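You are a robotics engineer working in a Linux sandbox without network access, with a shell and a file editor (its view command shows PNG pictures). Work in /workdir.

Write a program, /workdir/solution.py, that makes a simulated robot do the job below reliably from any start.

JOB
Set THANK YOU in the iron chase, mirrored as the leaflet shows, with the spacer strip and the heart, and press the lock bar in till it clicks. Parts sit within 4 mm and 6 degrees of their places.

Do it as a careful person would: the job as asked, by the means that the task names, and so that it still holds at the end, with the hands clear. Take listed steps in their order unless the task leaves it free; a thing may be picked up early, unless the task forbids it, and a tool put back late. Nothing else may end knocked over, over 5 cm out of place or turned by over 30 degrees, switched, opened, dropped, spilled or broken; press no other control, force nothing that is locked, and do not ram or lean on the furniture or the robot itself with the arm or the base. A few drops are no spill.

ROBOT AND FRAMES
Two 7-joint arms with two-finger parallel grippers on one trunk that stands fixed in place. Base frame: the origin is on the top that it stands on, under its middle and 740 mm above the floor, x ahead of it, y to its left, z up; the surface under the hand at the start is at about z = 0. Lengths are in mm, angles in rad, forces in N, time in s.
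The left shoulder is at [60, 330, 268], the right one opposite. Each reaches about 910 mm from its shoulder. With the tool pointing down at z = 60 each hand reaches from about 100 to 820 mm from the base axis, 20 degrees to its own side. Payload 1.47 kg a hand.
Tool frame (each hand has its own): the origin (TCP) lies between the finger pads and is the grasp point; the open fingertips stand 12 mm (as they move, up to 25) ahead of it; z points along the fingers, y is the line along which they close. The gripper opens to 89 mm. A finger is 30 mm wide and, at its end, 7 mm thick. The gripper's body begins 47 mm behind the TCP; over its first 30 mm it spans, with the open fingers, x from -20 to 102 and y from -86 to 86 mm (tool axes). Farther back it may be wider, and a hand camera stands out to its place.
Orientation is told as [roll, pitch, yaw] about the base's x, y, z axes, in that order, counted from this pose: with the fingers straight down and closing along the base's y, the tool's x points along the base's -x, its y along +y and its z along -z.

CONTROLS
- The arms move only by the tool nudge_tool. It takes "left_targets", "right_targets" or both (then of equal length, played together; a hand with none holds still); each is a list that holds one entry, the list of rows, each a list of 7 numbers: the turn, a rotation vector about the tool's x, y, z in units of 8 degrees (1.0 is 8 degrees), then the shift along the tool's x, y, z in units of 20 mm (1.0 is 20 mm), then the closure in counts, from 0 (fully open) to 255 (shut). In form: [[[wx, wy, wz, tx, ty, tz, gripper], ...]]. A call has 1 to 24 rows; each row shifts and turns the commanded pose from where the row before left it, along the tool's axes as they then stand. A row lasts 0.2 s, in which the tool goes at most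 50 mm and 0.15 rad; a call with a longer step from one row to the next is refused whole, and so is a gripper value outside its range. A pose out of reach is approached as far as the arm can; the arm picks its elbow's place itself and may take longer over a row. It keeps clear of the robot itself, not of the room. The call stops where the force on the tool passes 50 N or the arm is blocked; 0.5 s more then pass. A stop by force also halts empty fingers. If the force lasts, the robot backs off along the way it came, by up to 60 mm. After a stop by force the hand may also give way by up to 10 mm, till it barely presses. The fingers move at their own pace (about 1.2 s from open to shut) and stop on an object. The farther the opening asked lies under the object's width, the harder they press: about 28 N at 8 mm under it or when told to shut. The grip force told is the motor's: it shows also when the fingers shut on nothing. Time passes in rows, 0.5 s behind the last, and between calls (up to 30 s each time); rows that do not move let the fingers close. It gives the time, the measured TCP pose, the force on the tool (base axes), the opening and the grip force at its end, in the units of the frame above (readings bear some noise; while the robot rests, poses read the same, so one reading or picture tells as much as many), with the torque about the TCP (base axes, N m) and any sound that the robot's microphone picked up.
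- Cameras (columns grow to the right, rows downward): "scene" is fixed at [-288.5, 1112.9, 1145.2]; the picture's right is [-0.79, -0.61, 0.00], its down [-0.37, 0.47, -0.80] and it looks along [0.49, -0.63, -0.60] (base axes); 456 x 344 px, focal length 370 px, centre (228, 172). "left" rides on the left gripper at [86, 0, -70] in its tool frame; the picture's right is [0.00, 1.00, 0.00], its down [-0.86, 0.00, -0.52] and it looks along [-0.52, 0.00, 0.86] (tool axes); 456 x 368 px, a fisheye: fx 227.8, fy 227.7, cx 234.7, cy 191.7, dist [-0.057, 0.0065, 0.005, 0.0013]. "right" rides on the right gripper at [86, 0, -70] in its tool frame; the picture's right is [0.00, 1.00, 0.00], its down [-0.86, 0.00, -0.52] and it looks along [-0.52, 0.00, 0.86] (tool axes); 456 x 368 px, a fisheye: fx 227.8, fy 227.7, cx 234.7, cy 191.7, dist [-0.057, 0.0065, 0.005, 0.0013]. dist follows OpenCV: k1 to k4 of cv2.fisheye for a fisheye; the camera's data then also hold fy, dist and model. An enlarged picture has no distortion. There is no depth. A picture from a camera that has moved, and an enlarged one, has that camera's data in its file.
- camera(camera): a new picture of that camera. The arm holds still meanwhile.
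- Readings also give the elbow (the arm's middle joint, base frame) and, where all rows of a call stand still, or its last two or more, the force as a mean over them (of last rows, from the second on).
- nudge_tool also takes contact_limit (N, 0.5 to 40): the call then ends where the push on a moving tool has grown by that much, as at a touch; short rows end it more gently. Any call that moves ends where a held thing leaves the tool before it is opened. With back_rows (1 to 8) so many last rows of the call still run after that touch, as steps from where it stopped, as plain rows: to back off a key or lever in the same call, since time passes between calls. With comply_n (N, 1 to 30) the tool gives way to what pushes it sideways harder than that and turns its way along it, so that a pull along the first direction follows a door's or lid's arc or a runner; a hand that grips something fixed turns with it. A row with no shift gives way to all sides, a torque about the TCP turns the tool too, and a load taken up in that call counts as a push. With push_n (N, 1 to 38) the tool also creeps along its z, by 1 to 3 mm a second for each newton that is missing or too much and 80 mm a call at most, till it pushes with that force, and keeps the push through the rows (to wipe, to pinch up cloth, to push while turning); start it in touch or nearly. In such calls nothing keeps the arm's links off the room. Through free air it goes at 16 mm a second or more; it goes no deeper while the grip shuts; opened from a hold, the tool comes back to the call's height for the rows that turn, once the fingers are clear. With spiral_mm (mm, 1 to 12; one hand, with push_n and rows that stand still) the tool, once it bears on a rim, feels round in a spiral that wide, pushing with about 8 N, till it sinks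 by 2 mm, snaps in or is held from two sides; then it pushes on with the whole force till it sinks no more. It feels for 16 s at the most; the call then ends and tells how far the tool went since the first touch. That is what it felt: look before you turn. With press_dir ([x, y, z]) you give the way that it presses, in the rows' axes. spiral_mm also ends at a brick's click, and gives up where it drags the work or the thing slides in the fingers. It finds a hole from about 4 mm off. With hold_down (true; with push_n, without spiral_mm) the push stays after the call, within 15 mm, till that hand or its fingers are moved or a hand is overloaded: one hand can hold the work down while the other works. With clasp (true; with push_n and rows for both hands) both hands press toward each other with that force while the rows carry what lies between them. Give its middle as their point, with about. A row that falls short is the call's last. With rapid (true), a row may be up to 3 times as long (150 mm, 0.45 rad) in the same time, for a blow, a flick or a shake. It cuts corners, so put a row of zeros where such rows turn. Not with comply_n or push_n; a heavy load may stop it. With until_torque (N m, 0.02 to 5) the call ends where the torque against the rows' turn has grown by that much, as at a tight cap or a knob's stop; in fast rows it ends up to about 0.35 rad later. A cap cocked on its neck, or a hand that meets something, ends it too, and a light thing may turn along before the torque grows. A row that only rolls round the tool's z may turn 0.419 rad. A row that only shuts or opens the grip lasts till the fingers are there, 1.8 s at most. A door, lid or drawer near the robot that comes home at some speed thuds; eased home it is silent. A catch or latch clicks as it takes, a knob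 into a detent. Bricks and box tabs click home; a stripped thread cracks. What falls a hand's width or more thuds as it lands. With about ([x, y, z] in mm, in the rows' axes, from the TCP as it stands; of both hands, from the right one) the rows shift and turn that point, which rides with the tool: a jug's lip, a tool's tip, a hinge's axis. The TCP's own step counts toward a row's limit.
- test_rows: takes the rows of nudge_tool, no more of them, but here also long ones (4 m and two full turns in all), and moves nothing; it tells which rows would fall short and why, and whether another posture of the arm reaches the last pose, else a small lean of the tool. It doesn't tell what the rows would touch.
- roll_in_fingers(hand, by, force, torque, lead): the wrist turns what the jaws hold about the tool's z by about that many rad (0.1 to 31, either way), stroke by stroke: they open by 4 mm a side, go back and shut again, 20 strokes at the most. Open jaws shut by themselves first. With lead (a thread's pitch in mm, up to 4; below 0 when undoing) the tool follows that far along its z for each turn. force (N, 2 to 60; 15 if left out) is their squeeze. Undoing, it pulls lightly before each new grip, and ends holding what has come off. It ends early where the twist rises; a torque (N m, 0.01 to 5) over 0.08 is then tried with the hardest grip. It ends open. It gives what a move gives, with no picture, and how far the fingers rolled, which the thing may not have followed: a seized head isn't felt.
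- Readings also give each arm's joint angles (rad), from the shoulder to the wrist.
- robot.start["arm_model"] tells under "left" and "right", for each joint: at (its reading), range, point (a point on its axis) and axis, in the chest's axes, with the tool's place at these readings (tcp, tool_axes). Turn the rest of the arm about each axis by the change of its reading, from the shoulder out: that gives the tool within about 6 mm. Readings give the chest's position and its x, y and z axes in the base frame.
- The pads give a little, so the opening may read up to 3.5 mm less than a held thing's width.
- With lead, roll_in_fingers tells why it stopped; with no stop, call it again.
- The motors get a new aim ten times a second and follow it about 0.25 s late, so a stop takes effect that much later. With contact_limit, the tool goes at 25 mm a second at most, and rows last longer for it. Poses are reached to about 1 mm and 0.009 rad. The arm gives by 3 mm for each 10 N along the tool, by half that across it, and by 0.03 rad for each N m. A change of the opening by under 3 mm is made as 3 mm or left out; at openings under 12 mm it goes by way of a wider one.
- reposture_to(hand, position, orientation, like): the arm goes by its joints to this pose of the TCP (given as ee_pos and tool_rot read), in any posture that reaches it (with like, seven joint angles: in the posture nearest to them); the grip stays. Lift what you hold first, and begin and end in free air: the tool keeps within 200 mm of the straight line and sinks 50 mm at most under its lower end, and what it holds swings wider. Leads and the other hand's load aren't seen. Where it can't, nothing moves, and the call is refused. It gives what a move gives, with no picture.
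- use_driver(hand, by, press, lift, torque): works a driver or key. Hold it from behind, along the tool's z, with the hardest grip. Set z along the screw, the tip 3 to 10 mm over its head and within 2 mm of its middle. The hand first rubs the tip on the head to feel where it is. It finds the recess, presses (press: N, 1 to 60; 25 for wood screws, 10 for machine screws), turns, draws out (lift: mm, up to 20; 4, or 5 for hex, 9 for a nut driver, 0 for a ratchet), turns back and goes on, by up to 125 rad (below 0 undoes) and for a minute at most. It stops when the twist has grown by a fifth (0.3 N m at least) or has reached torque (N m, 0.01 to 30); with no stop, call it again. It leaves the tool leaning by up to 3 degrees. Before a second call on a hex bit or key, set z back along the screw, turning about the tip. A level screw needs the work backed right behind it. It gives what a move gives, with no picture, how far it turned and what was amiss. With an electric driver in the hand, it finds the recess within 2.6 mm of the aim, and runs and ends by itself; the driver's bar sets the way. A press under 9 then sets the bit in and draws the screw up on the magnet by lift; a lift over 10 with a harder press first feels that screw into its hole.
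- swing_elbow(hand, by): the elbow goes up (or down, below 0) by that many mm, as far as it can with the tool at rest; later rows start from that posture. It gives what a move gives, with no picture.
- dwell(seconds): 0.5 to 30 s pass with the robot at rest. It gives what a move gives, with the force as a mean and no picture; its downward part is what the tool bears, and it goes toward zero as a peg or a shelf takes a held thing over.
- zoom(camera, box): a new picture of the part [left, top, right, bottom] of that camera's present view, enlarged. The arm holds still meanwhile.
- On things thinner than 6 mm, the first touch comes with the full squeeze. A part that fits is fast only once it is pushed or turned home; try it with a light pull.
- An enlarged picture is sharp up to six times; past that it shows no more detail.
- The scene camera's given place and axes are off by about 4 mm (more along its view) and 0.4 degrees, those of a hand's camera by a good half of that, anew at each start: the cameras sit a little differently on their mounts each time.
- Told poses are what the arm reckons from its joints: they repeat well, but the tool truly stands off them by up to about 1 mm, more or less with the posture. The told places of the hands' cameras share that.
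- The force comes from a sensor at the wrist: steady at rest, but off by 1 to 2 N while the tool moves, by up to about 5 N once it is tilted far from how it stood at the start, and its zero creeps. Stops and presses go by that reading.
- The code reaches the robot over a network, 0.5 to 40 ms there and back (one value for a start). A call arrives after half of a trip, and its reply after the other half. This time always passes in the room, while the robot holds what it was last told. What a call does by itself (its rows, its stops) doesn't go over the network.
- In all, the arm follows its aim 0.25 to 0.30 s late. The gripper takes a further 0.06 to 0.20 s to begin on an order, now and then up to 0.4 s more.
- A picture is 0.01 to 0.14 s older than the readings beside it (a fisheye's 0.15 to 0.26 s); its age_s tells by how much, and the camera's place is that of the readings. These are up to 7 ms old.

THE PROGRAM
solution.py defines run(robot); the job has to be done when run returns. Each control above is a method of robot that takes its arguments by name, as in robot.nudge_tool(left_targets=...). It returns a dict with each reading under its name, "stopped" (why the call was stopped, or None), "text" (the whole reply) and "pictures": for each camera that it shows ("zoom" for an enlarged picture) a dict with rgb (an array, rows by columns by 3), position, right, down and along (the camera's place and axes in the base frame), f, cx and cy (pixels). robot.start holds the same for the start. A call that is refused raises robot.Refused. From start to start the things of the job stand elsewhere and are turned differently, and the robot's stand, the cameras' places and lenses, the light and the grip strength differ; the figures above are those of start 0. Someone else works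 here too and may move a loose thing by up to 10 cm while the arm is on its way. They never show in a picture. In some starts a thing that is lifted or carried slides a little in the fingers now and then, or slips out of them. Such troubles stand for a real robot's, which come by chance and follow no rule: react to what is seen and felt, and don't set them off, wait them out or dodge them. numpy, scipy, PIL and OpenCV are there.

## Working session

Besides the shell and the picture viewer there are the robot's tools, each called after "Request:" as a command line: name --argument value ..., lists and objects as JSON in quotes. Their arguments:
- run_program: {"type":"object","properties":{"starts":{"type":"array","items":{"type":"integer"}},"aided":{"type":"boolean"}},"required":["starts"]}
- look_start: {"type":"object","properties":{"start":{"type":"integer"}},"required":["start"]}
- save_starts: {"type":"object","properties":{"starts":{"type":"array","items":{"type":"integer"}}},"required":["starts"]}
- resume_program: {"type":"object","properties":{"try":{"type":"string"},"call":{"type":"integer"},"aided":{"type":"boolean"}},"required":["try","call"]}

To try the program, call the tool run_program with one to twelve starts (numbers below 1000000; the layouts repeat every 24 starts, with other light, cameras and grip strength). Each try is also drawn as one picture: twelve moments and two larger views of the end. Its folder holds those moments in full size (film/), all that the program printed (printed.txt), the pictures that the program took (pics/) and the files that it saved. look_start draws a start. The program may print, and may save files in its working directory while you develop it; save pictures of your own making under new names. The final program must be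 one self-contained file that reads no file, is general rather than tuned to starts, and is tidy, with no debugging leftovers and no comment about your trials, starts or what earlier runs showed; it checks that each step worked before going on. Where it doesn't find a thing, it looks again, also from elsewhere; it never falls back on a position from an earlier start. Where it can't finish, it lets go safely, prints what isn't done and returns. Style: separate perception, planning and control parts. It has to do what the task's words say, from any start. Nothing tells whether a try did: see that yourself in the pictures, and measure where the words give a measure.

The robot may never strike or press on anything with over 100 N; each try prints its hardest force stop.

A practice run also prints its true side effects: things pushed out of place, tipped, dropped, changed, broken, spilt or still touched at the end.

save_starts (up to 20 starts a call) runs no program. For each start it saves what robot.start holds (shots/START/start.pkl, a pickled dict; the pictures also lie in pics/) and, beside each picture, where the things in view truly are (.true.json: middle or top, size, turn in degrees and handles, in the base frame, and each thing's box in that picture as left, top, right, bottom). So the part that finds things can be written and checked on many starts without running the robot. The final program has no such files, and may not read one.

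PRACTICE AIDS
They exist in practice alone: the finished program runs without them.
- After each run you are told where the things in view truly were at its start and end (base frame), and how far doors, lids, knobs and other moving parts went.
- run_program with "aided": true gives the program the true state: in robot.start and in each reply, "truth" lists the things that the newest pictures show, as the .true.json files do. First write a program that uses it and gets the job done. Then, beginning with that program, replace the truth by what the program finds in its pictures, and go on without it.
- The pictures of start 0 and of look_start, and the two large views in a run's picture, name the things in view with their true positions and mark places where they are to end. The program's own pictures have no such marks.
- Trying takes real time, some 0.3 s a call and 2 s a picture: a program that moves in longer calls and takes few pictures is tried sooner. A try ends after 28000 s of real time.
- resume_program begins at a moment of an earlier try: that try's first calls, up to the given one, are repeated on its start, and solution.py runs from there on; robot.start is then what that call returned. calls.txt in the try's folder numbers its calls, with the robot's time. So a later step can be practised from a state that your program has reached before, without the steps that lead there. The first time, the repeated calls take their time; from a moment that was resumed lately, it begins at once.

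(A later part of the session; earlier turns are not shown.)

Request:
run_program --starts '[149,147,156,151,118,104]' --aided true

```text
start 149: the program ran to its end; ended at 981 s after 582 calls; force stops 0; side effects: none; picture: runs/035_start149/film.png
truly, at the start (base frame, mm): iron chase middle [238.0, -11.0, 18.0], turned 75.0 degrees; letter t block middle [487.0, 394.0, 20.0], turned -72.0 degrees; letter h block middle [533.0, 38.0, 15.0], turned 151.0 degrees; letter a block middle [295.0, 551.0, 20.0], turned -26.0 degrees; letter n block middle [294.0, 274.0, 20.0], turned 22.0 degrees; letter k block middle [223.0, 451.0, 20.0], turned 9.0 degrees; letter y block middle [392.0, 296.0, 20.0], turned 37.0 degrees; letter o block middle [492.0, 481.0, 20.0], turned -115.0 degrees; letter u block middle [296.0, -326.0, 16.0], turned -4.0 degrees; heart block middle [482.0, -41.0, 20.0], turned -123.0 degrees; spacer strip middle [472.0, 176.0, 17.0], turned 66.0 degrees; lock bar middle [440.0, 500.0, 19.0], turned -95.0 degrees; green work mat middle [360.0, 150.0, 4.0], turned -90.0 degrees; letter l block middle [360.0, 510.0, 20.0], turned -100.0 degrees; letter e block middle [275.0, 370.0, 20.0], turned -86.0 degrees; wood type leaflet middle [634.0, 340.0, 133.0], turned -90.0 degrees
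truly, at the end (base frame, mm): iron chase middle [238.0, -11.0, 18.0], turned 75.0 degrees; letter t block middle [222.0, 53.0, 24.0], turned 75.0 degrees; letter h block middle [217.0, 26.0, 24.0], turned -105.0 degrees; letter a block middle [206.0, -1.0, 24.0], turned 75.0 degrees; letter n block middle [199.0, -30.0, 24.0], turned 75.0 degrees; letter k block middle [191.0, -57.0, 24.0], turned 75.0 degrees; letter y block middle [392.0, 296.0, 20.0], turned 37.0 degrees; letter o block middle [492.0, 481.0, 20.0], turned -115.0 degrees; letter u block middle [296.0, -327.0, 16.0], turned -3.0 degrees; heart block middle [482.0, -41.0, 20.0], turned -124.0 degrees; spacer strip middle [327.0, -1.0, 13.0], turned 72.0 degrees; lock bar middle [440.0, 500.0, 19.0], turned -95.0 degrees
Not done: spacer, Y, O, U, heart, lock bar, the click; the spacer does not come to its place.

start 147: the program ran to its end; ended at 674 s after 384 calls; force stops 0; side effects: none; picture: runs/035_start147/film.png
truly, at the start (base frame, mm): iron chase middle [261.0, -18.0, 18.0], turned -22.0 degrees; letter t block middle [336.0, 206.0, 20.0], turned -98.0 degrees; letter h block middle [405.0, -335.0, 20.0], turned 143.0 degrees; letter a block middle [380.0, 480.0, 20.0], turned 9.0 degrees; letter n block middle [196.0, 124.0, 17.0], turned 140.0 degrees; letter k block middle [442.0, 218.0, 20.0], turned 102.0 degrees; letter y block middle [491.0, 93.0, 20.0], turned 89.0 degrees; letter o block middle [209.0, 367.0, 20.0], turned -178.0 degrees; letter u block middle [294.0, -408.0, 20.0], turned 149.0 degrees; heart block middle [501.0, -39.0, 20.0], turned 51.0 degrees; spacer strip middle [415.0, 98.0, 17.0], turned -116.0 degrees; lock bar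 middle [462.0, 461.0, 16.0], turned 93.0 degrees; letter e block middle [273.0, 268.0, 20.0], turned -85.0 degrees; letter l block middle [356.0, 409.0, 20.0], turned -99.0 degrees; wood type leaflet middle [644.0, 272.0, 133.0], turned -90.0 degrees; green work mat middle [361.0, 49.0, 4.0], turned -89.0 degrees
truly, at the end (base frame, mm): iron chase middle [261.0, -18.0, 18.0], turned -22.0 degrees; letter t block middle [327.0, -8.0, 24.0], turned -22.0 degrees; letter h block middle [302.0, 2.0, 24.0], turned 158.0 degrees; letter a block middle [275.0, 13.0, 24.0], turned -22.0 degrees; letter n block middle [191.0, 132.0, 16.0], turned 136.0 degrees; letter k block middle [442.0, 218.0, 20.0], turned 102.0 degrees; letter y block middle [491.0, 93.0, 20.0], turned 89.0 degrees; letter o block middle [209.0, 367.0, 20.0], turned -178.0 degrees; letter u block middle [294.0, -408.0, 20.0], turned 149.0 degrees; heart block middle [501.0, -39.0, 20.0], turned 51.0 degrees; spacer strip middle [415.0, 98.0, 17.0], turned -116.0 degrees; lock bar middle [462.0, 461.0, 16.0], turned 93.0 degrees
Not done: N, K, spacer, Y, O, U, heart, lock bar, the click; the N does not come to its place.

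start 156: the program ran to its end; ended at 800 s after 431 calls; force stops 0; side effects: none; picture: runs/035_start156/film.png
truly, at the start (base frame, mm): iron chase middle [244.0, 169.0, 18.0], turned 103.0 degrees; letter t block middle [195.0, 426.0, 17.0], turned -119.0 degrees; letter h block middle [378.0, -18.0, 20.0], turned -166.0 degrees; letter a block middle [345.0, 308.0, 20.0], turned 8.0 degrees; letter n block middle [310.0, 23.0, 20.0], turned 31.0 degrees; letter k block middle [194.0, 347.0, 17.0], turned 44.0 degrees; letter y block middle [494.0, 282.0, 20.0], turned -129.0 degrees; letter o block middle [251.0, 579.0, 20.0], turned 105.0 degrees; letter u block middle [176.0, -135.0, 15.0], turned 60.0 degrees; heart block middle [483.0, -79.0, 20.0], turned -129.0 degrees; spacer strip middle [417.0, 361.0, 17.0], turned 10.0 degrees; lock bar middle [251.0, 493.0, 16.0], turned -176.0 degrees; green work mat middle [354.0, 149.0, 4.0], turned -90.0 degrees; receipt printer plug middle [820.0, -20.0, 186.0], turned 90.0 degrees; outlet box middle [820.0, -20.0, 172.0], turned 90.0 degrees; wood type leaflet middle [634.0, 340.0, 133.0], turned -90.0 degrees
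truly, at the end (base frame, mm): iron chase middle [244.0, 169.0, 18.0], turned 103.0 degrees; letter t block middle [198.0, 217.0, 24.0], turned 102.0 degrees; letter h block middle [211.0, 186.0, 24.0], turned -75.0 degrees; letter a block middle [220.0, 140.0, 24.0], turned 105.0 degrees; letter n block middle [310.0, 23.0, 20.0], turned 31.0 degrees; letter k block middle [193.0, 347.0, 17.0], turned 44.0 degrees; letter y block middle [494.0, 282.0, 20.0], turned -129.0 degrees; letter o block middle [251.0, 579.0, 20.0], turned 105.0 degrees; heart block middle [483.0, -79.0, 20.0], turned -129.0 degrees; spacer strip middle [417.0, 361.0, 17.0], turned 10.0 degrees; lock bar middle [251.0, 493.0, 16.0], turned -176.0 degrees
Not done: A, N, K, spacer, Y, O, U, heart, lock bar, the click; the A does not come to its place.

start 151: the program ran to its end; ended at 922 s after 567 calls; force stops 0; side effects: none; picture: runs/035_start151/film.png
truly, at the start (base frame, mm): iron chase middle [217.0, 5.0, 18.0], turned -177.0 degrees; letter t block middle [293.0, 162.0, 20.0], turned 39.0 degrees; letter h block middle [403.0, -112.0, 20.0], turned -1.0 degrees; letter a block middle [152.0, 219.0, 18.0], turned 49.0 degrees; letter n block middle [185.0, 131.0, 20.0], turned 46.0 degrees; letter k block middle [440.0, 313.0, 20.0], turned 166.0 degrees; letter y block middle [293.0, 290.0, 20.0], turned 69.0 degrees; letter o block middle [285.0, 418.0, 20.0], turned 45.0 degrees; letter u block middle [227.0, -354.0, 20.0], turned -88.0 degrees; heart block middle [384.0, -284.0, 20.0], turned -44.0 degrees; spacer strip middle [162.0, 419.0, 17.0], turned 168.0 degrees; lock bar middle [388.0, 184.0, 16.0], turned 119.0 degrees; wood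 type leaflet middle [582.0, 179.0, 133.0], turned -93.0 degrees; letter l block middle [310.0, 360.0, 20.0], turned -100.0 degrees; green work mat middle [310.0, 0.0, 4.0], turned -90.0 degrees; letter e block middle [225.0, 220.0, 20.0], turned -86.0 degrees
truly, at the end (base frame, mm): iron chase middle [217.0, 5.0, 18.0], turned -177.0 degrees; letter t block middle [161.0, -29.0, 24.0], turned -177.0 degrees; letter h block middle [189.0, -27.0, 24.0], turned -177.0 degrees; letter a block middle [223.0, -28.0, 24.0], turned -174.0 degrees; letter n block middle [271.0, -25.0, 24.0], turned -170.0 degrees; letter k block middle [374.0, 0.0, 20.0], turned 0.0 degrees; letter y block middle [293.0, 290.0, 20.0], turned 69.0 degrees; letter o block middle [285.0, 418.0, 20.0], turned 45.0 degrees; letter u block middle [227.0, -354.0, 20.0], turned -88.0 degrees; heart block middle [384.0, -284.0, 20.0], turned -44.0 degrees; spacer strip middle [162.0, 419.0, 17.0], turned 168.0 degrees; lock bar middle [388.0, 184.0, 16.0], turned 119.0 degrees
Not done: K, spacer, Y, O, U, heart, lock bar, the click; the K does not come to its place.

start 118: the program ran to its end; ended at 771 s after 426 calls; force stops 0; side effects: none; picture: runs/035_start118/film.png
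truly, at the start (base frame, mm): iron chase middle [302.0, -9.0, 18.0], turned 77.0 degrees; letter t block middle [199.0, 302.0, 17.0], turned 50.0 degrees; letter h block middle [458.0, -447.0, 20.0], turned 65.0 degrees; letter a block middle [493.0, 253.0, 20.0], turned -2.0 degrees; letter n block middle [152.0, -34.0, 12.0], turned 178.0 degrees; letter k block middle [362.0, 133.0, 20.0], turned -18.0 degrees; letter y block middle [474.0, 184.0, 20.0], turned 159.0 degrees; letter o block middle [215.0, 200.0, 20.0], turned 20.0 degrees; letter u block middle [234.0, -452.0, 20.0], turned -67.0 degrees; heart block middle [364.0, -297.0, 20.0], turned -99.0 degrees; spacer strip middle [504.0, 373.0, 17.0], turned 101.0 degrees; lock bar middle [417.0, 404.0, 16.0], turned -89.0 degrees; green work mat middle [360.0, -50.0, 4.0], turned -90.0 degrees; letter e block middle [275.0, 170.0, 20.0], turned -86.0 degrees; letter l block middle [360.0, 310.0, 20.0], turned -100.0 degrees; wood type leaflet middle [640.0, 148.0, 133.0], turned -89.0 degrees
truly, at the end (base frame, mm): iron chase middle [302.0, -9.0, 18.0], turned 77.0 degrees; letter t block middle [282.0, 54.0, 24.0], turned 77.0 degrees; letter h block middle [276.0, 27.0, 24.0], turned 77.0 degrees; letter a block middle [321.0, 22.0, 27.0], turned 164.0 degrees; letter n block middle [152.0, -34.0, 12.0], turned 178.0 degrees; letter k block middle [363.0, 133.0, 20.0], turned -17.0 degrees; letter y block middle [474.0, 184.0, 20.0], turned 159.0 degrees; letter o block middle [215.0, 200.0, 20.0], turned 20.0 degrees; letter u block middle [234.0, -452.0, 20.0], turned -67.0 degrees; heart block middle [364.0, -297.0, 20.0], turned -99.0 degrees; spacer strip middle [504.0, 373.0, 17.0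], turned 101.0 degrees; lock bar middle [417.0, 404.0, 16.0], turned -89.0 degrees
Not done: A, N, K, spacer, Y, O, U, heart, lock bar, the click; the A does not come to its place.

start 104: the program ran to its end; ended at 816 s after 488 calls; force stops 0; side effects: none; picture: runs/035_start104/film.png
truly, at the start (base frame, mm): iron chase middle [238.0, 29.0, 18.0], turned -82.0 degrees; letter t block middle [453.0, 453.0, 20.0], turned -43.0 degrees; letter h block middle [500.0, -67.0, 20.0], turned 146.0 degrees; letter a block middle [195.0, 326.0, 17.0], turned -40.0 degrees; letter n block middle [231.0, 203.0, 20.0], turned -59.0 degrees; letter k block middle [392.0, 519.0, 18.0], turned 169.0 degrees; letter y block middle [497.0, 318.0, 20.0], turned 98.0 degrees; letter o block middle [457.0, 73.0, 20.0], turned 169.0 degrees; letter u block middle [213.0, -105.0, 20.0], turned -66.0 degrees; heart block middle [419.0, -33.0, 20.0], turned -152.0 degrees; spacer strip middle [400.0, 198.0, 17.0], turned 49.0 degrees; lock bar middle [200.0, 499.0, 15.0], turned -42.0 degrees; letter l block middle [360.0, 410.0, 20.0], turned -100.0 degrees; green work mat middle [360.0, 50.0, 4.0], turned -90.0 degrees; letter e block middle [275.0, 270.0, 20.0], turned -86.0 degrees; wood type leaflet middle [638.0, 241.0, 133.0], turned -89.0 degrees
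truly, at the end (base frame, mm): iron chase middle [238.0, 29.0, 18.0], turned -82.0 degrees; letter t block middle [278.0, -23.0, 24.0], turned -81.0 degrees; letter h block middle [373.0, -20.0, 29.0], turned 59.0 degrees; letter a block middle [195.0, 326.0, 17.0], turned -40.0 degrees; letter n block middle [231.0, 203.0, 20.0], turned -59.0 degrees; letter k block middle [392.0, 519.0, 17.0], turned 169.0 degrees; letter y block middle [497.0, 318.0, 20.0], turned 98.0 degrees; letter o block middle [457.0, 73.0, 20.0], turned 169.0 degrees; letter u block middle [213.0, -105.0, 20.0], turned -66.0 degrees; heart block middle [419.0, -33.0, 20.0], turned -152.0 degrees; spacer strip middle [400.0, 198.0, 17.0], turned 49.0 degrees; lock bar middle [200.0, 499.0, 15.0], turned -43.0 degrees
Not done: H, A, N, K, spacer, Y, O, U, heart, lock bar, the click; the H does not come to its place.
```

```bash
cd /workdir; for r in runs/035_start*; do echo "== $r"; grep -E 'DROP|Again|DRAG|Not done|THANK' $r/log.txt | grep -v 'slipped out' | sed 's/  */ /g; s/ r\[.*//' | cut -c1-90 | awk '{k=$3" "$4" "$5" "$6" "$7; c[k]++; if(c[k]<=2) print}' | head -26; done
```

```text
== runs/035_start104
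#69 125s DROP T [39.23 59.52 41.38
#81 149s Again: the T is not where it was.
#134 216s DROP H [59.37 78.56 41.90
#149 250s Again: the H is not where it was.
#165 284s Again: the H is not where it was.
#486 811s Not done: H, A, N, K, spacer, Y, O, U, heart, lock bar, the click; the H does no
== runs/035_start118
#72 128s DROP T [131.57 5.44 42.94
#91 169s Again: the T is not where it was.
#112 199s Again: the fingers missed the T.
#169 288s DROP H [0.97 -28.65 41.36
#239 396s DROP A [55.92 -31.10 42.33
#254 435s Again: the A is not where it was.
#287 490s Again: the fingers missed the A.
#332 580s Again: the A is not where it was.
#417 759s Not done: A, N, K, spacer, Y, O, U, heart, lock bar, the click; the A does not c
== runs/035_start147
#53 108s DROP T [43.62 108.72 41.77
#111 194s DROP H [108.47 -17.34 40.87
#172 284s DROP A [38.27 123.82 41.14
#229 371s DROP N [-83.27 74.03 41.52
#243 403s Again: the N is not where it was.
#263 438s Again: the N is not where it was.
#381 666s Not done: N, K, spacer, Y, O, U, heart, lock bar, the click; the N does not come
== runs/035_start149
#53 108s DROP T [110.78 -44.99 42.41
#102 174s DROP H [19.14 31.04 40.60
#132 226s DROP A [19.28 6.21 39.40
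#219 376s DROP N [-3.97 27.30 41.03
#292 501s DROP K [11.12 -19.16 42.36
#366 618s DROP spacer [32.68 -57.67 41.18
#388 647s DRAG spacer [ 47.72 -14.94 0. ] 77
#415 690s DRAG spacer [ 4.69 14.25 0. ] 56
#436 724s DRAG spacer [ 4.7 14.25 0. ] 57
#459 763s DRAG spacer [ 4.7 14.25 0. ] 56
#481 798s DRAG spacer [ 6.74 -13.4 0. ] 50
#524 873s DRAG spacer [ 4.69 14.25 0. ] 57
#548 916s DRAG spacer [ 6.75 -13.39 0. ] 56
#570 956s DRAG spacer [ 6.74 -13.4 0. ] 50
#579 974s Not done: spacer, Y, O, U, heart, lock bar, the click; the spacer does not come 
== runs/035_start151
#69 126s DROP T [-13.37 40.11 42.53
#119 198s DROP H [24.98 31.61 41.10
#140 237s Again: the arm does not get there.
#170 290s DROP A [-71.63 93.08 42.09
#234 393s DROP N [-33.17 30.87 40.47
#264 448s DROP K [-66.84 31.93 40.25
#279 488s Again: the K is not where it was.
#294 530s Again: the K is not where it was.
#327 593s Again: the arm does not get there.
#360 631s Again: the K does not go in.
#409 699s Again: the K does not go in.
#564 914s Not done: K, spacer, Y, O, U, heart, lock bar, the click; the K does not come to
== runs/035_start156
#52 100s DROP T [143.62 -17.88 41.32
#112 190s DROP H [25.95 31.79 41.08
#142 232s DROP A [-11.94 31.81 40.29
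#156 252s Again: the A does not lie flat in its slot.
#159 257s DRAG A [ 3.88 -14.49 0. ] 49
#186 311s Again: the fingers missed the A.
#204 339s Again: the fingers missed the A.
#299 514s Again: the A is not where it was.
#391 685s Again: the A is not where it was.
#428 791s Not done: A, N, K, spacer, Y, O, U, heart, lock bar, the click; the A does not c
```

```bash
cd /workdir && ls && wc -l src/*.py && cat build.sh && ls runs | tail -20
```

```text
base.py
build.sh
dev
kin0.py
log.txt
m1.png
mont.py
pics
runs
shots
solution.py
src
start0
summ.py
summ.txt
   273 src/a_geometry.py
   289 src/b1_fitting.py
   565 src/b2_search.py
   151 src/c_kinematics.py
   485 src/d_planning.py
   152 src/e_control.py
   574 src/f_job.py
  2489 total
#!/bin/bash
cd /workdir; cat src/*.py > solution.py; [ "$1" = final ] || cat dev/hook.py >> solution.py; [ -n "$2" ] && cat "$2" >> solution.py; python3 -c "import ast;ast.parse(open('solution.py').read())"; python3 -m pyflakes solution.py 2>/dev/null | head; wc -l solution.py
028_start132
029_start132
030_start141
031_start145
031_start146
031_start147
031_start149
031_start150
031_start151
031_start156
031_start165
032_start165
033_start165
034_start145
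035_start104
035_start118
035_start147
035_start149
035_start151
035_start156
```

```bash
cd /workdir && cat src/d_planning.py
```

```text
class World:
    """Where things were seen last."""

    def __init__(self, columns):
        self.columns = columns      # where the arms stand
        self.mat = None
        self.leaflet = None
        self.chase = None
        self.loose = {}             # poses in the base frame
        self.seated = {}            # how far each sticks out of its slot, to the left and the foot
        self.lost = {}              # near which point to look for a thing
        self.glimpsed = set()       # what has not been seen from close by yet
        self.blocked = []           # places on the mat at which something unseen was felt
        self.refuted = []           # (part, point) where a closer look or the fingers found nothing

    def knows(self, shape):
        if shape is CHASE:
            return self.chase is not None and CHASE not in self.lost
        return shape in self.loose or shape in self.seated

    def lose(self, shape, point):
        self.loose.pop(shape, None)
        self.lost[shape] = point

    def refute(self, shape, point):
        self.lose(shape, point)
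        self.refuted.append((shape, point))

    def from_slot(self, shape):
        """A loose part's pose, counted from its slot."""
        slot = self.chase @ slot_of(shape)
        return inverse(slot) @ nearest_twin(shape, self.loose[shape], slot)

    def misfit(self, shape):
        """How far a loose part is from lying flat in its slot; up to 1 it counts as set.

        One that rests on the rim or on another part lies much higher or more aslant than that.
        """
        frame = self.from_slot(shape)
        return max(*abs(frame[:3, 3]) / (10, 3.5 if shape is SPACER else 10, 6.5),
                   distance(frame, np.eye(4))[1] / 0.22)

    def spacer_gap(self):
        """How far the spacer stands from its slot, if it stands in the chase; else None."""
        frame = self.from_slot(SPACER)
        gap = -frame[1, 3]
        shift, angle = distance(frame, pose(-gap * Y))
        return gap if -2 < gap < 26 and shift < 5 and angle < 0.15 else None

    def count_as_set(self, shape):
        low = shape.corners(self.from_slot(shape)).min(0)
        self.seated[shape] = np.minimum(low + shape.half, 0)[:2]
        del self.loose[shape]
        self.glimpsed.discard(shape)

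    def contents(self):
        return [part for shape in self.seated for part in placed(slot_of(shape), shape.boxes)]

    def loose_boxes(self, *without):
        return [part for shape, frame in self.loose.items() if shape not in without
                for part in placed(frame, shape.boxes)]

    def things(self, *without):
        if self.chase is None:
            return self.loose_boxes(*without)
        return self.loose_boxes(*without) + placed(self.chase, chase_boxes() + self.contents())

    def supports(self, shape, frame):
        """The planes on which a part with about this middle and heading may rest."""
        if self.chase is not None and all(abs(inverse(self.chase) @ frame)[:2, 3] < BED):
            return [self.chase @ pose(BED_Z * Z)]
        level = pose(frame[:3, 3] * (1, 1, 0), rotation(heading(frame) * Z))
        middle, half = self.mat
        if shape.relief:
            inside = min(half[:2] - abs(inverse(middle) @ level)[:2, 3])
            return [pose(MAT_TOP * Z)] * int(inside > -8) + [level] * int(inside < 8)
        steps = np.arange(-70, 71, 5)
        points = apply(inverse(middle) @ level, np.outer(steps, X))
        on_mat = steps[(abs(points[:, :2]) < half[:2]).all(1)]
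        if len(on_mat) < 2:
            return [level]
        slope = MAT_TOP / (70 + abs(on_mat).min())
        tipped = level @ pose(70 * slope * Z, rotation(-slope * np.sign(on_mat.mean()) * Y))
        return [pose(MAT_TOP * Z)] * int(abs(on_mat).min() < 15) + [tipped] * (len(on_mat) < 18)

    def leaflet_boxes(self):
        """The room behind the leaflet's front, which leans back by about 35 degrees."""
        if not self.leaflet:
            return []
        x, low, high = self.leaflet
        return placed(pose((x - 6, 0, 0), rotation(0.6 * Y)),
                      [box((0, low - 25, -20), (150, high + 25, 340))])

    def robot_boxes(self, point):
        """The robot's mast, and its round columns as they face the point."""
        mast = [box((-110, -46, 0), (46, 46, 105)), box((-150, -18, 0), (18, 18, 600))]
        return mast + [part for at in self.columns for part in placed(
            pose((*at, 0), rotation(np.arctan2(*(point[:2] - at)[::-1]) * Z)),
            [box((-64, -45, 0), (64, 45, 14)), box((-50, -42, 0), (50, 42, 330))])]

    def obstacles(self, near, without=None):
        return ([TABLE] + ([self.mat] if self.mat else [])
                + self.leaflet_boxes() + self.robot_boxes(near) + self.things(without))

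    def bare_floor(self, shape, frame):
        """The steel floor of the lock bar's empty slot looks much like the bar's back."""
        return (shape is LOCK_BAR and frame[2, 2] < 0.7 and self.knows(CHASE)
                and all(abs(inverse(self.chase @ slot_of(shape)) @ frame)[:3, 3] < (20, 6, 9)))

    def merit(self, shape, fit):
        return fit.score - 0.15 * sum(np.linalg.norm(point - fit.frame[:3, 3]) < 15
                                      for other, point in self.refuted if other is shape)

    def take_in(self, sightings):
        """Keeps the best sighting of each part that lies where a part can lie."""
        def overlap(shape, frame, boxes):
            return bool(boxes) and gaps([frame], shape.boxes, boxes)[0] < -7

        done, taken = set(self.seated), self.leaflet_boxes()
        if self.knows(CHASE):
            done.add(CHASE)
            taken += placed(self.chase, self.contents())
        for shape, fit in sorted(sightings, key=lambda sighting: -self.merit(*sighting)):
            frame, known = fit.frame, self.loose.get(shape)
            if (shape in done or self.merit(shape, fit) < 0.55 or not -12 < frame[2, 3] < 70
                    or self.bare_floor(shape, frame)
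                    or (shape is not CHASE and overlap(shape, frame, taken))):
                continue
            done.add(shape)
            self.lost.pop(shape, None)
            if shape is CHASE:
                self.chase = frame
                self.glimpsed.add(shape)
                continue
            if known is not None:
                shift, angle = distance(known, nearest_twin(shape, frame, known))
                if shift < 12 and (angle < 0.2 or shape is LOCK_BAR):
                    taken += placed(known, shape.boxes)
                    continue
                if fit.score < 0.8:
                    continue
            taken += placed(frame, shape.boxes)
            self.loose = {other: at for other, at in self.loose.items()
                          if not overlap(other, at, placed(frame, shape.boxes))} | {shape: frame}
            self.glimpsed.add(shape)


@dataclass
class Transfer:
    """One hand takes a part and brings it to a goal: a pose on the mat, or None for its slot."""
    arm: Arm
    frame: np.ndarray       # the part's pose
    grasp: np.ndarray       # the tool's pose in the part's frame
    opening: float          # of the fingers on their way down
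    cost: float
    goal: np.ndarray = None


STANDOFF = 55.0             # how far over a grasp the hand stands to look
HOVER = 36.0                # how far over its slot a part is held to look
SPACER_DIP = 0.07           # how much the spacer's right end leads on the way in
GRIP_DEPTH = {SPACER: 11.0, LOCK_BAR: 7.0}
PAD = np.array([(x, 0, -z) for x in np.arange(-13, 14, 2.0) for z in np.arange(1.5, 26, 2.0)])
MEETINGS = np.array(list(product((340, 380, 420), (-120, -60, 0, 60, 120), (85, 130, 200))))
PASSING_OFFSET = 32.0
PRESS_LIMIT = 45.0          # N


def grip_width(shape, grasp):
    return 2 * shape.half @ abs(grasp[:3, 1])


def standoff(frame, grasp):
    return frame @ pose(STANDOFF * upper_axis(frame)) @ grasp


def next_up(up):
    """The side that a toppled block is to have on top after a quarter turn."""
    return X if up[2] else Z


def grasps(shape, up, across, depths, leans, offsets):
    """Grasps from the side `up` that close along `across`: a list of (grasp, cost).

    A depth is that of the fingers' lowest corner; an offset runs along the tool's x.
    """
    tip = fingertip(2 * shape.half @ abs(across))
    found = []
    for sign, depth, lean, offset in product((1, -1), depths, leans, offsets):
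        upright = np.c_[np.cross(up, sign * across), sign * across, -up]
        axes, slant = upright @ rotation(lean * Y), abs(np.sin(lean))
        end = up * (shape.half @ abs(up) - depth + 6 * slant) + offset * upright[:, 0]
        touching = apply(pose(end, axes), PAD)
        touching = touching[(abs(touching) < shape.half - 0.5).all(1)]
        if len(touching) > 14:
            cost = 25 / len(touching) + 0.05 * abs(touching.mean(0) @ upright[:, 0]) + 3 * slant
            found.append((pose(end - tip * axes[:, 2], axes), cost))
    return found


class Planner:
    """Chooses hands, grasps, places and ways.  It moves nothing."""

    def __init__(self, world, arms):
        self.world, self.arms = world, arms
        self.failures = {arm: [] for arm in arms}       # tool poses that came to nothing

    def reach_costs(self, arm, *stages):
        """What it costs to take the tool through its poses of the stages, one after the other."""
        costs, last = arm.costs(*stages), np.array(stages[-1])
        for tool in self.failures[arm]:
            costs += 8 * ((np.linalg.norm(last[:, :3, 3] - tool[:3, 3], axis=1) < 25)
                          & (abs(last[:, :3, :3] - tool[:3, :3]).max((1, 2)) < 0.15))
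        return costs

    def entry(self, shape):
        """Where a part goes down, counted from its slot, so as to miss its neighbours."""
        before, above = neighbours(shape)
        x, y = {SPACER: (-3.5, -17.0), LOCK_BAR: (0.0, -3.5)}.get(shape, (-4.0, -3.0))
        for other in before[-1:]:
            x += self.world.seated[other][0]
        for line in above[-1:]:
            y += min(self.world.seated[other][1] for other in line)
        return np.array([x, max(y, -21.0), 0.0])

    def release_heights(self, shape, tools, reserve=0.0):
        """How high over its slot a part has to be let go, held so, for the fingers to be clear."""
        obstacles = chase_boxes() + self.world.contents()
        fingers = finger_boxes(shape.size[1] + 3)
        spots = [self.entry(shape)]
        if shape is not SPACER:
            spots += [0 * X, reserve * (X - Y)]
        heights = np.full(len(tools), np.inf)
        for height in np.arange(14.0, -0.1, -0.5):
            room = [gaps(pose(spot + height * Z) @ slot_of(shape) @ np.array(tools), fingers,
                         obstacles) for spot in spots]
            heights[np.min(room, 0) > 0.9] = height
        return heights

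    def seating_grasps(self, shape):
        """For each arm, the grasps with which it can put the part in its slot, cheapest first."""
        offsets = (-24, -12, 0, 12, 24) if shape in STRIPS else (-12, -8, -5, -2, 0, 2, 5, 8, 12)
        options = grasps(shape, Z, Y, [GRIP_DEPTH.get(shape, 8.0)], (0, 0.3, -0.3, 0.55, -0.55),
                         offsets)
        tools, costs = np.array([tool for tool, _ in options]), np.array([c for _, c in options])
        heights = self.release_heights(shape, tools, reserve=2.0)
        costs += 0.4 * (heights - heights.min()) if heights.min() < np.inf else np.inf
        slot = self.world.chase @ pose(self.entry(shape)) @ slot_of(shape)
        low = np.array([slot @ pose(min(h, 14) * Z) @ tool for h, tool in zip(heights, tools)])
        obstacles = self.world.obstacles(slot[:3, 3], shape)
        costs[gaps(low, hand_boxes(shape.size[1] + 3), obstacles) < 0.3] = np.inf
        high = slot @ pose(HOVER * Z, rotation(SPACER_DIP * (shape is SPACER) * Y)) @ tools
        options = {}
        for arm in self.arms:
            total = costs + self.reach_costs(arm, high, low)
            options[arm] = [(tools[k], total[k]) for k in np.argsort(total) if total[k] < np.inf]
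        return options

    def holding_costs(self, arm, shape, frames, tools):
        """What it costs to take (or leave) a part at each pose with each grasp, and how wide the
        fingers may stand there."""
        low = np.array(frames) @ np.array(tools)
        costs = self.reach_costs(arm, [standoff(*pair) for pair in zip(frames, tools)], low)
        openings = np.zeros(len(low))
        obstacles = self.world.obstacles(low[:, :3, 3].mean(0), shape)
        widths = np.round([grip_width(shape, tool) for tool in tools], 1)
        for width, spare in product(set(widths), (14.0, 7.0)):
            rows = np.flatnonzero((widths == width) & (costs < np.inf) & (openings == 0))
            if len(rows):
                boxes = hand_boxes(width + spare) + finger_boxes(width)
                openings[rows[gaps(low[rows], boxes, obstacles) > 1.2]] = width + spare
        return np.where(openings > 0, costs + (openings < widths + 10), np.inf), openings

    def pickups(self, arm, shape, frame, options):
        """The transfers that begin with one of these grasps, as far as they are possible."""
        if not options:
            return []
        costs, openings = self.holding_costs(arm, shape, [frame] * len(options),
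                                             [tool for tool, _ in options])
        return [Transfer(arm, frame, tool, opening, cost + more)
                for (tool, cost), more, opening in zip(options, costs, openings) if more < np.inf]

    def free_places(self, shape, up):
        """Poses on the mat with the side `up` on top, between the arms and clear of all else."""
        middle, half = self.world.mat
        spots = np.array(list(product(range(250, 480, 25), range(-300, 301, 25))))
        others = (self.world.things(shape) + self.world.leaflet_boxes()
                  + [(place, shape.half + 20) for place in self.world.blocked])
        places = []
        for angle in np.arange(8) * np.pi / 4:
            frames = np.array([pose((*spot, MAT_TOP), rotation(angle * Z))
                               for spot in spots]) @ lying(shape, up)
            corners = (inverse(middle) @ frames @ np.c_[CORNERS * shape.half, np.ones(8)].T)[:, :2]
            free = np.flatnonzero((abs(corners).max(2) < half[:2] - 12).all(1)
                                  & (gaps(frames, shape.boxes, others) > 28))
            nearest = {free[np.hypot(*((spots[free] - near) * (2, 1)).T).argmin()]
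                       for near in ((370, 0), (340, 130), (340, -130)) if len(free)}
            places += [frames[k] for k in nearest]
        return places

    def putdowns(self, shape, pickups, goals):
        """Each pickup with each goal (pose, cost) at which that hand can leave the part."""
        transfers = []
        for arm in self.arms:
            pairs = list(product(sorted((one for one in pickups if one.arm is arm),
                                        key=lambda one: one.cost)[:12], goals))
            if pairs:
                costs, _ = self.holding_costs(arm, shape, [goal for _, (goal, _) in pairs],
                                              [one.grasp for one, _ in pairs])
                transfers += [replace(one, goal=goal, cost=one.cost + cost + more)
                              for (one, (goal, cost)), more in zip(pairs, costs) if more < np.inf]
        return transfers

    def resting_place(self, arm, shape, grasp):
        """Where a hand can best leave the part that it holds, or None."""
        up = upper_axis(turn(np.pi * X) @ inverse(grasp))
        goals = self.staging_goals(shape, up, self.onward_grasps(shape, up))
        goals += [(place, 50.0) for place in self.free_places(shape, up)]
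        found = self.putdowns(shape, [Transfer(arm, None, grasp, 0.0, 0.0)], goals)
        return min(found, key=lambda one: one.cost).goal if found else None

    def onward_grasps(self, shape, up):
        """For each arm, the grasps that bring a part on from lying with that side up.

        With its face up it goes to its slot.  Else a strip is taken off its middle, for the other
        hand to take over, and a block by a leaning hand that can tip it upright.
        """
        if up[2] == 1:
            return self.seating_grasps(shape)
        if shape in STRIPS:
            deepest = min(2 * shape.half @ abs(up) - 2.5, 12.0)
            options = grasps(shape, up, np.cross(up, X), [deepest], [0], [PASSING_OFFSET])
        else:
            options = grasps(shape, up, np.cross(up, next_up(up)), (26.0, 21.0, 16.0, 12.0, 8.0),
                             (0.6, -0.6, 0.97, -0.97), (-8, -4, 0, 4, 8, 14, -14, 20, -20))
            options = [(tool, cost) for tool, cost in sorted(options, key=lambda one: one[1])
                       if tool[:3, 2] @ next_up(up) < 0 and gaps(
                           [lying(shape, side) @ tool for side in (up, next_up(up))],
                           hand_boxes(grip_width(shape, tool) + 7), [TABLE]).min() > 2.5][:12]
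        return {arm: [] if arm.tuck and shape in STRIPS else options for arm in self.arms}

    def staging_goals(self, shape, up, onward):
        """Free places from which the part can go on, each with what that will cost."""
        places = self.free_places(shape, up)
        costs = np.full(len(places), np.inf)
        for arm, options in onward.items():
            for tool, cost in options[:6] if places else []:
                costs = np.minimum(costs, cost + self.holding_costs(arm, shape, places,
                                                                    [tool] * len(places))[0])
        return [(place, 4 + cost) for place, cost in zip(places, costs) if cost < np.inf]

    def transfers(self, shape, frame):
        """The ways to bring a part that lies there nearer to its slot, the best first."""
        up = upper_axis(frame)
        onward = self.onward_grasps(shape, up)
        twins = [frame] + [frame @ turn(np.pi * Z)] * int(shape.reversible and up[2] == 1)
        found = [one for arm in self.arms for twin in twins
                 for one in self.pickups(arm, shape, twin, onward[arm])]
        if shape.relief and up[2] < 1:
            found = self.putdowns(shape, found,
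                                  [(place, -4.0) for place in self.free_places(shape, next_up(up))])
        if min((one.cost for one in found), default=np.inf) > 6:
            offsets = (-55, -40, -20, 0, 20, 40, 55) if shape in STRIPS else (-14, -7, 0, 7, 14)
            options = [option for across in np.eye(3)
                       if across @ up == 0 and 2 * shape.half @ across < 60
                       for option in grasps(shape, up, across, (12.0, 7.0, 4.5),
                                            (0, 0.35, -0.35, 0.7), offsets)]
            pickups = [one for arm in self.arms
                       for one in self.pickups(arm, shape, frame, options)]
            found += self.putdowns(shape, pickups, self.staging_goals(shape, up, onward))
        return sorted(found, key=lambda one: one.cost)

    def meeting(self, shape, side, grasp):
        """Where a hand offers the strip that it holds, and the other hand's grasp on it.

        The hands lean 45 degrees apart, with their cameras toward opposite ends of the strip.
        They meet low over a free part of the mat, where a slip does least harm.
        """
        face = Z if abs(grasp[2, 1]) > 0.7 else grasp[:3, 1].round()
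        taking = min((tool for tool, _ in grasps(shape, face, np.cross(face, X), [12.0], [0],
                                                 [PASSING_OFFSET])),
                     key=lambda tool: tool[:3, 0] @ grasp[:3, 0])
        giver, taker = sorted((arm for arm in self.arms if not arm.tuck),
                              key=lambda arm: arm.side != side)
        sign = np.sign(giver.base[1])
        along, down = sign * np.sign(face @ grasp[:3, 1]) * X, unit(np.array([0, -sign, -1.0]))
        tool = pose(PASSING_OFFSET * along - 8 * down, np.c_[along, np.cross(down, along), down])
        offers = np.array([pose(point, rotation(angle * Z)) @ tool
                           for point in MEETINGS for angle in (0, 0.3, -0.3, 0.6, -0.6)])
        frames = offers @ inverse(grasp)
        takes, fallen = frames @ taking, frames.copy()
        fallen[:, 2, 3] = 20
        obstacles = self.world.obstacles(MEETINGS.mean(0), shape)
        room = np.minimum(gaps(offers, hand_boxes(55), obstacles),
                          gaps(takes, hand_boxes(55), obstacles))
        below = gaps(fallen, shape.boxes, self.world.things(shape) + self.world.leaflet_boxes())
        costs = (self.reach_costs(giver, offers, offers @ pose(-150 * Z))
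                 + self.reach_costs(taker, takes @ pose(-150 * Z), takes)
                 + 0.03 * frames[:, 2, 3] + 0.03 * np.clip(70 - below, 0, 70) + 100 * (room < 20))
        return offers[np.argmin(costs)], taking

    def stops(self, shape, plan):
        """The tool's poses at the end of a transfer: where it arrives and where it goes then."""
        if plan.goal is not None:
            return [pose(45 * Z) @ plan.goal @ plan.grasp, plan.goal @ plan.grasp]
        if upper_axis(plan.frame)[2] < 1:
            return [self.meeting(shape, plan.arm.side, plan.grasp)[0]]
        entry = self.world.chase @ pose(self.entry(shape)) @ slot_of(shape)
        return [entry @ pose(height * Z) @ plan.grasp for height in (HOVER, 6.0)]

    def pokes(self, spot, yaws, busy):
        """Tool poses that put the shut fingertips on a spot, turned by one of the yaws against
        its axes: a list of (arm, pose), the best first."""
        leans = (0.0, 0.3, -0.3, 0.55, -0.55)
        tools = np.array([spot @ turn(lean * Y) @ tool_pose(fingertip(0) * Z, yaw)
                          for yaw in yaws for lean in leans])
        costs = 5 * np.abs(leans * len(yaws))
        costs[gaps(tools, hand_boxes(0)[6:], self.world.obstacles(spot[:3, 3])) < 5] = np.inf
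        return self.ranked(busy, costs, tools, pose(STANDOFF * Z) @ tools, tools)

    def way_out(self, shape, busy):
        """A shift after which a part can be taken, and the pokes that could draw it there."""
        frame = self.world.loose[shape]
        room = np.array([gaps([frame], shape.boxes, [thing])[0]
                         for thing in self.world.obstacles(frame[:3, 3], shape)])
        for length, angle in product((15, 30, 50), np.arange(8) * np.pi / 4):
            way = length * rotation((heading(frame) + angle) * Z)[:, 0]
            passing = [pose(share * way) @ frame for share in (0.25, 0.5, 0.75, 1)]
            left = np.array([gaps(passing, shape.boxes, [thing]).min()
                             for thing in self.world.obstacles(frame[:3, 3], shape)])
            if all(left > np.minimum(room - 0.5, 2)) and self.transfers(shape, passing[2]):
                up = upper_axis(frame)
                top = frame @ pose(shape.half * up + shape.relief * (up[2] > 0) * Z) @ inverse(
                    pose(axes=lying(shape, up)[:3, :3]))
                return way, self.pokes(top, np.arange(4) * np.pi / 2, busy)
        return None, []

    def ranked(self, busy, costs, tools, *stages):
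        """The tool poses as (arm, pose), the cheapest first; the `busy` arm is preferred."""
        found = [(cost + 0.6 * (arm is not busy), arm, tool) for arm in self.arms
                 for cost, tool in zip(costs + self.reach_costs(arm, *stages), tools)]
        return [(arm, tool) for cost, arm, tool in sorted(found, key=lambda one: one[0])
                if cost < np.inf]

    def viewpoints(self, target, eyes, busy):
        """Tool poses that put a camera at one of the eyes with the target in plain sight:
        a list of (arm, pose), the best first."""
        tools = [pose(eye, tool[:3, :3]) @ pose(-CAMERA_IN_TOOL[:3, 3]) for eye in eyes
                 for tool in (tool_pose((0, 0, 0), yaw, pitch) for pitch in (0, 0.25)
                              for yaw in np.arange(8) * np.pi / 4)]
        sight = unit(np.array([apply(inverse(tool), target) for tool in tools])
                     - CAMERA_IN_TOOL[:3, 3])
        costs = 4 * np.linalg.norm(sight - (-0.3, 0, 0.95), axis=1)
        costs[(costs > 2.4) | (gaps(tools, hand_boxes(FULLY_OPEN),
                                    self.world.obstacles(target)) < 15)] = np.inf
        return self.ranked(busy, costs, tools, tools)

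    def routes(self, arm, start, roll, end, boxes, carried):
        """Series of waypoints round the arm's column, as low as is clear for the boxes on the tool.

        The tool may spin either way, as far as the last joint, now at `roll`, allows.
        """
        (r0, a0), (r1, a1) = arm.polar(start[:3, 3]), arm.polar(end[:3, 3])
        tilts = [rotation_vector(rotation(-tool_yaw(frame) * Z) @ frame[:3, :3] @ TOOL_DOWN)
                 for frame in (start, end)]
        obstacles = grown([TABLE], 36) + self.world.leaflet_boxes() + self.world.things(carried)
        farthest = max(start[0, 3], end[0, 3], 380)
        centring = a1 - a0 + arm.sense * roll
        off = wrap(tool_yaw(end) - tool_yaw(start) - centring)
        spins = [centring + off] + [centring + off - 2 * np.pi * np.sign(off)] * int(abs(off) > 2.3)
        for spin in spins:
            count = int(max(np.linalg.norm(end[:3, 3] - start[:3, 3]) / 30, abs(spin) / 0.12)) + 2
            way = []
            for t in np.linspace(0, 1, count):
                x, y = arm.base + (r0 + t * (r1 - r0)) * rotation((a0 + t * (a1 - a0)) * Z)[:2, 0]
                way.append(pose((min(x, farthest), y, start[2, 3] + t * (end[2, 3] - start[2, 3])),
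                                rotation((tool_yaw(start) + t * spin) * Z)
                                @ rotation(tilts[0] + t * (tilts[1] - tilts[0])) @ TOOL_DOWN))
            for height in (0, 80, 95, 110, 130, 160, 200, 260, 330):
                lifted = [raised(frame, height) for frame in way]
                if gaps(lifted, boxes, obstacles).min() > 8:
                    break
            yield lifted + [end]
```

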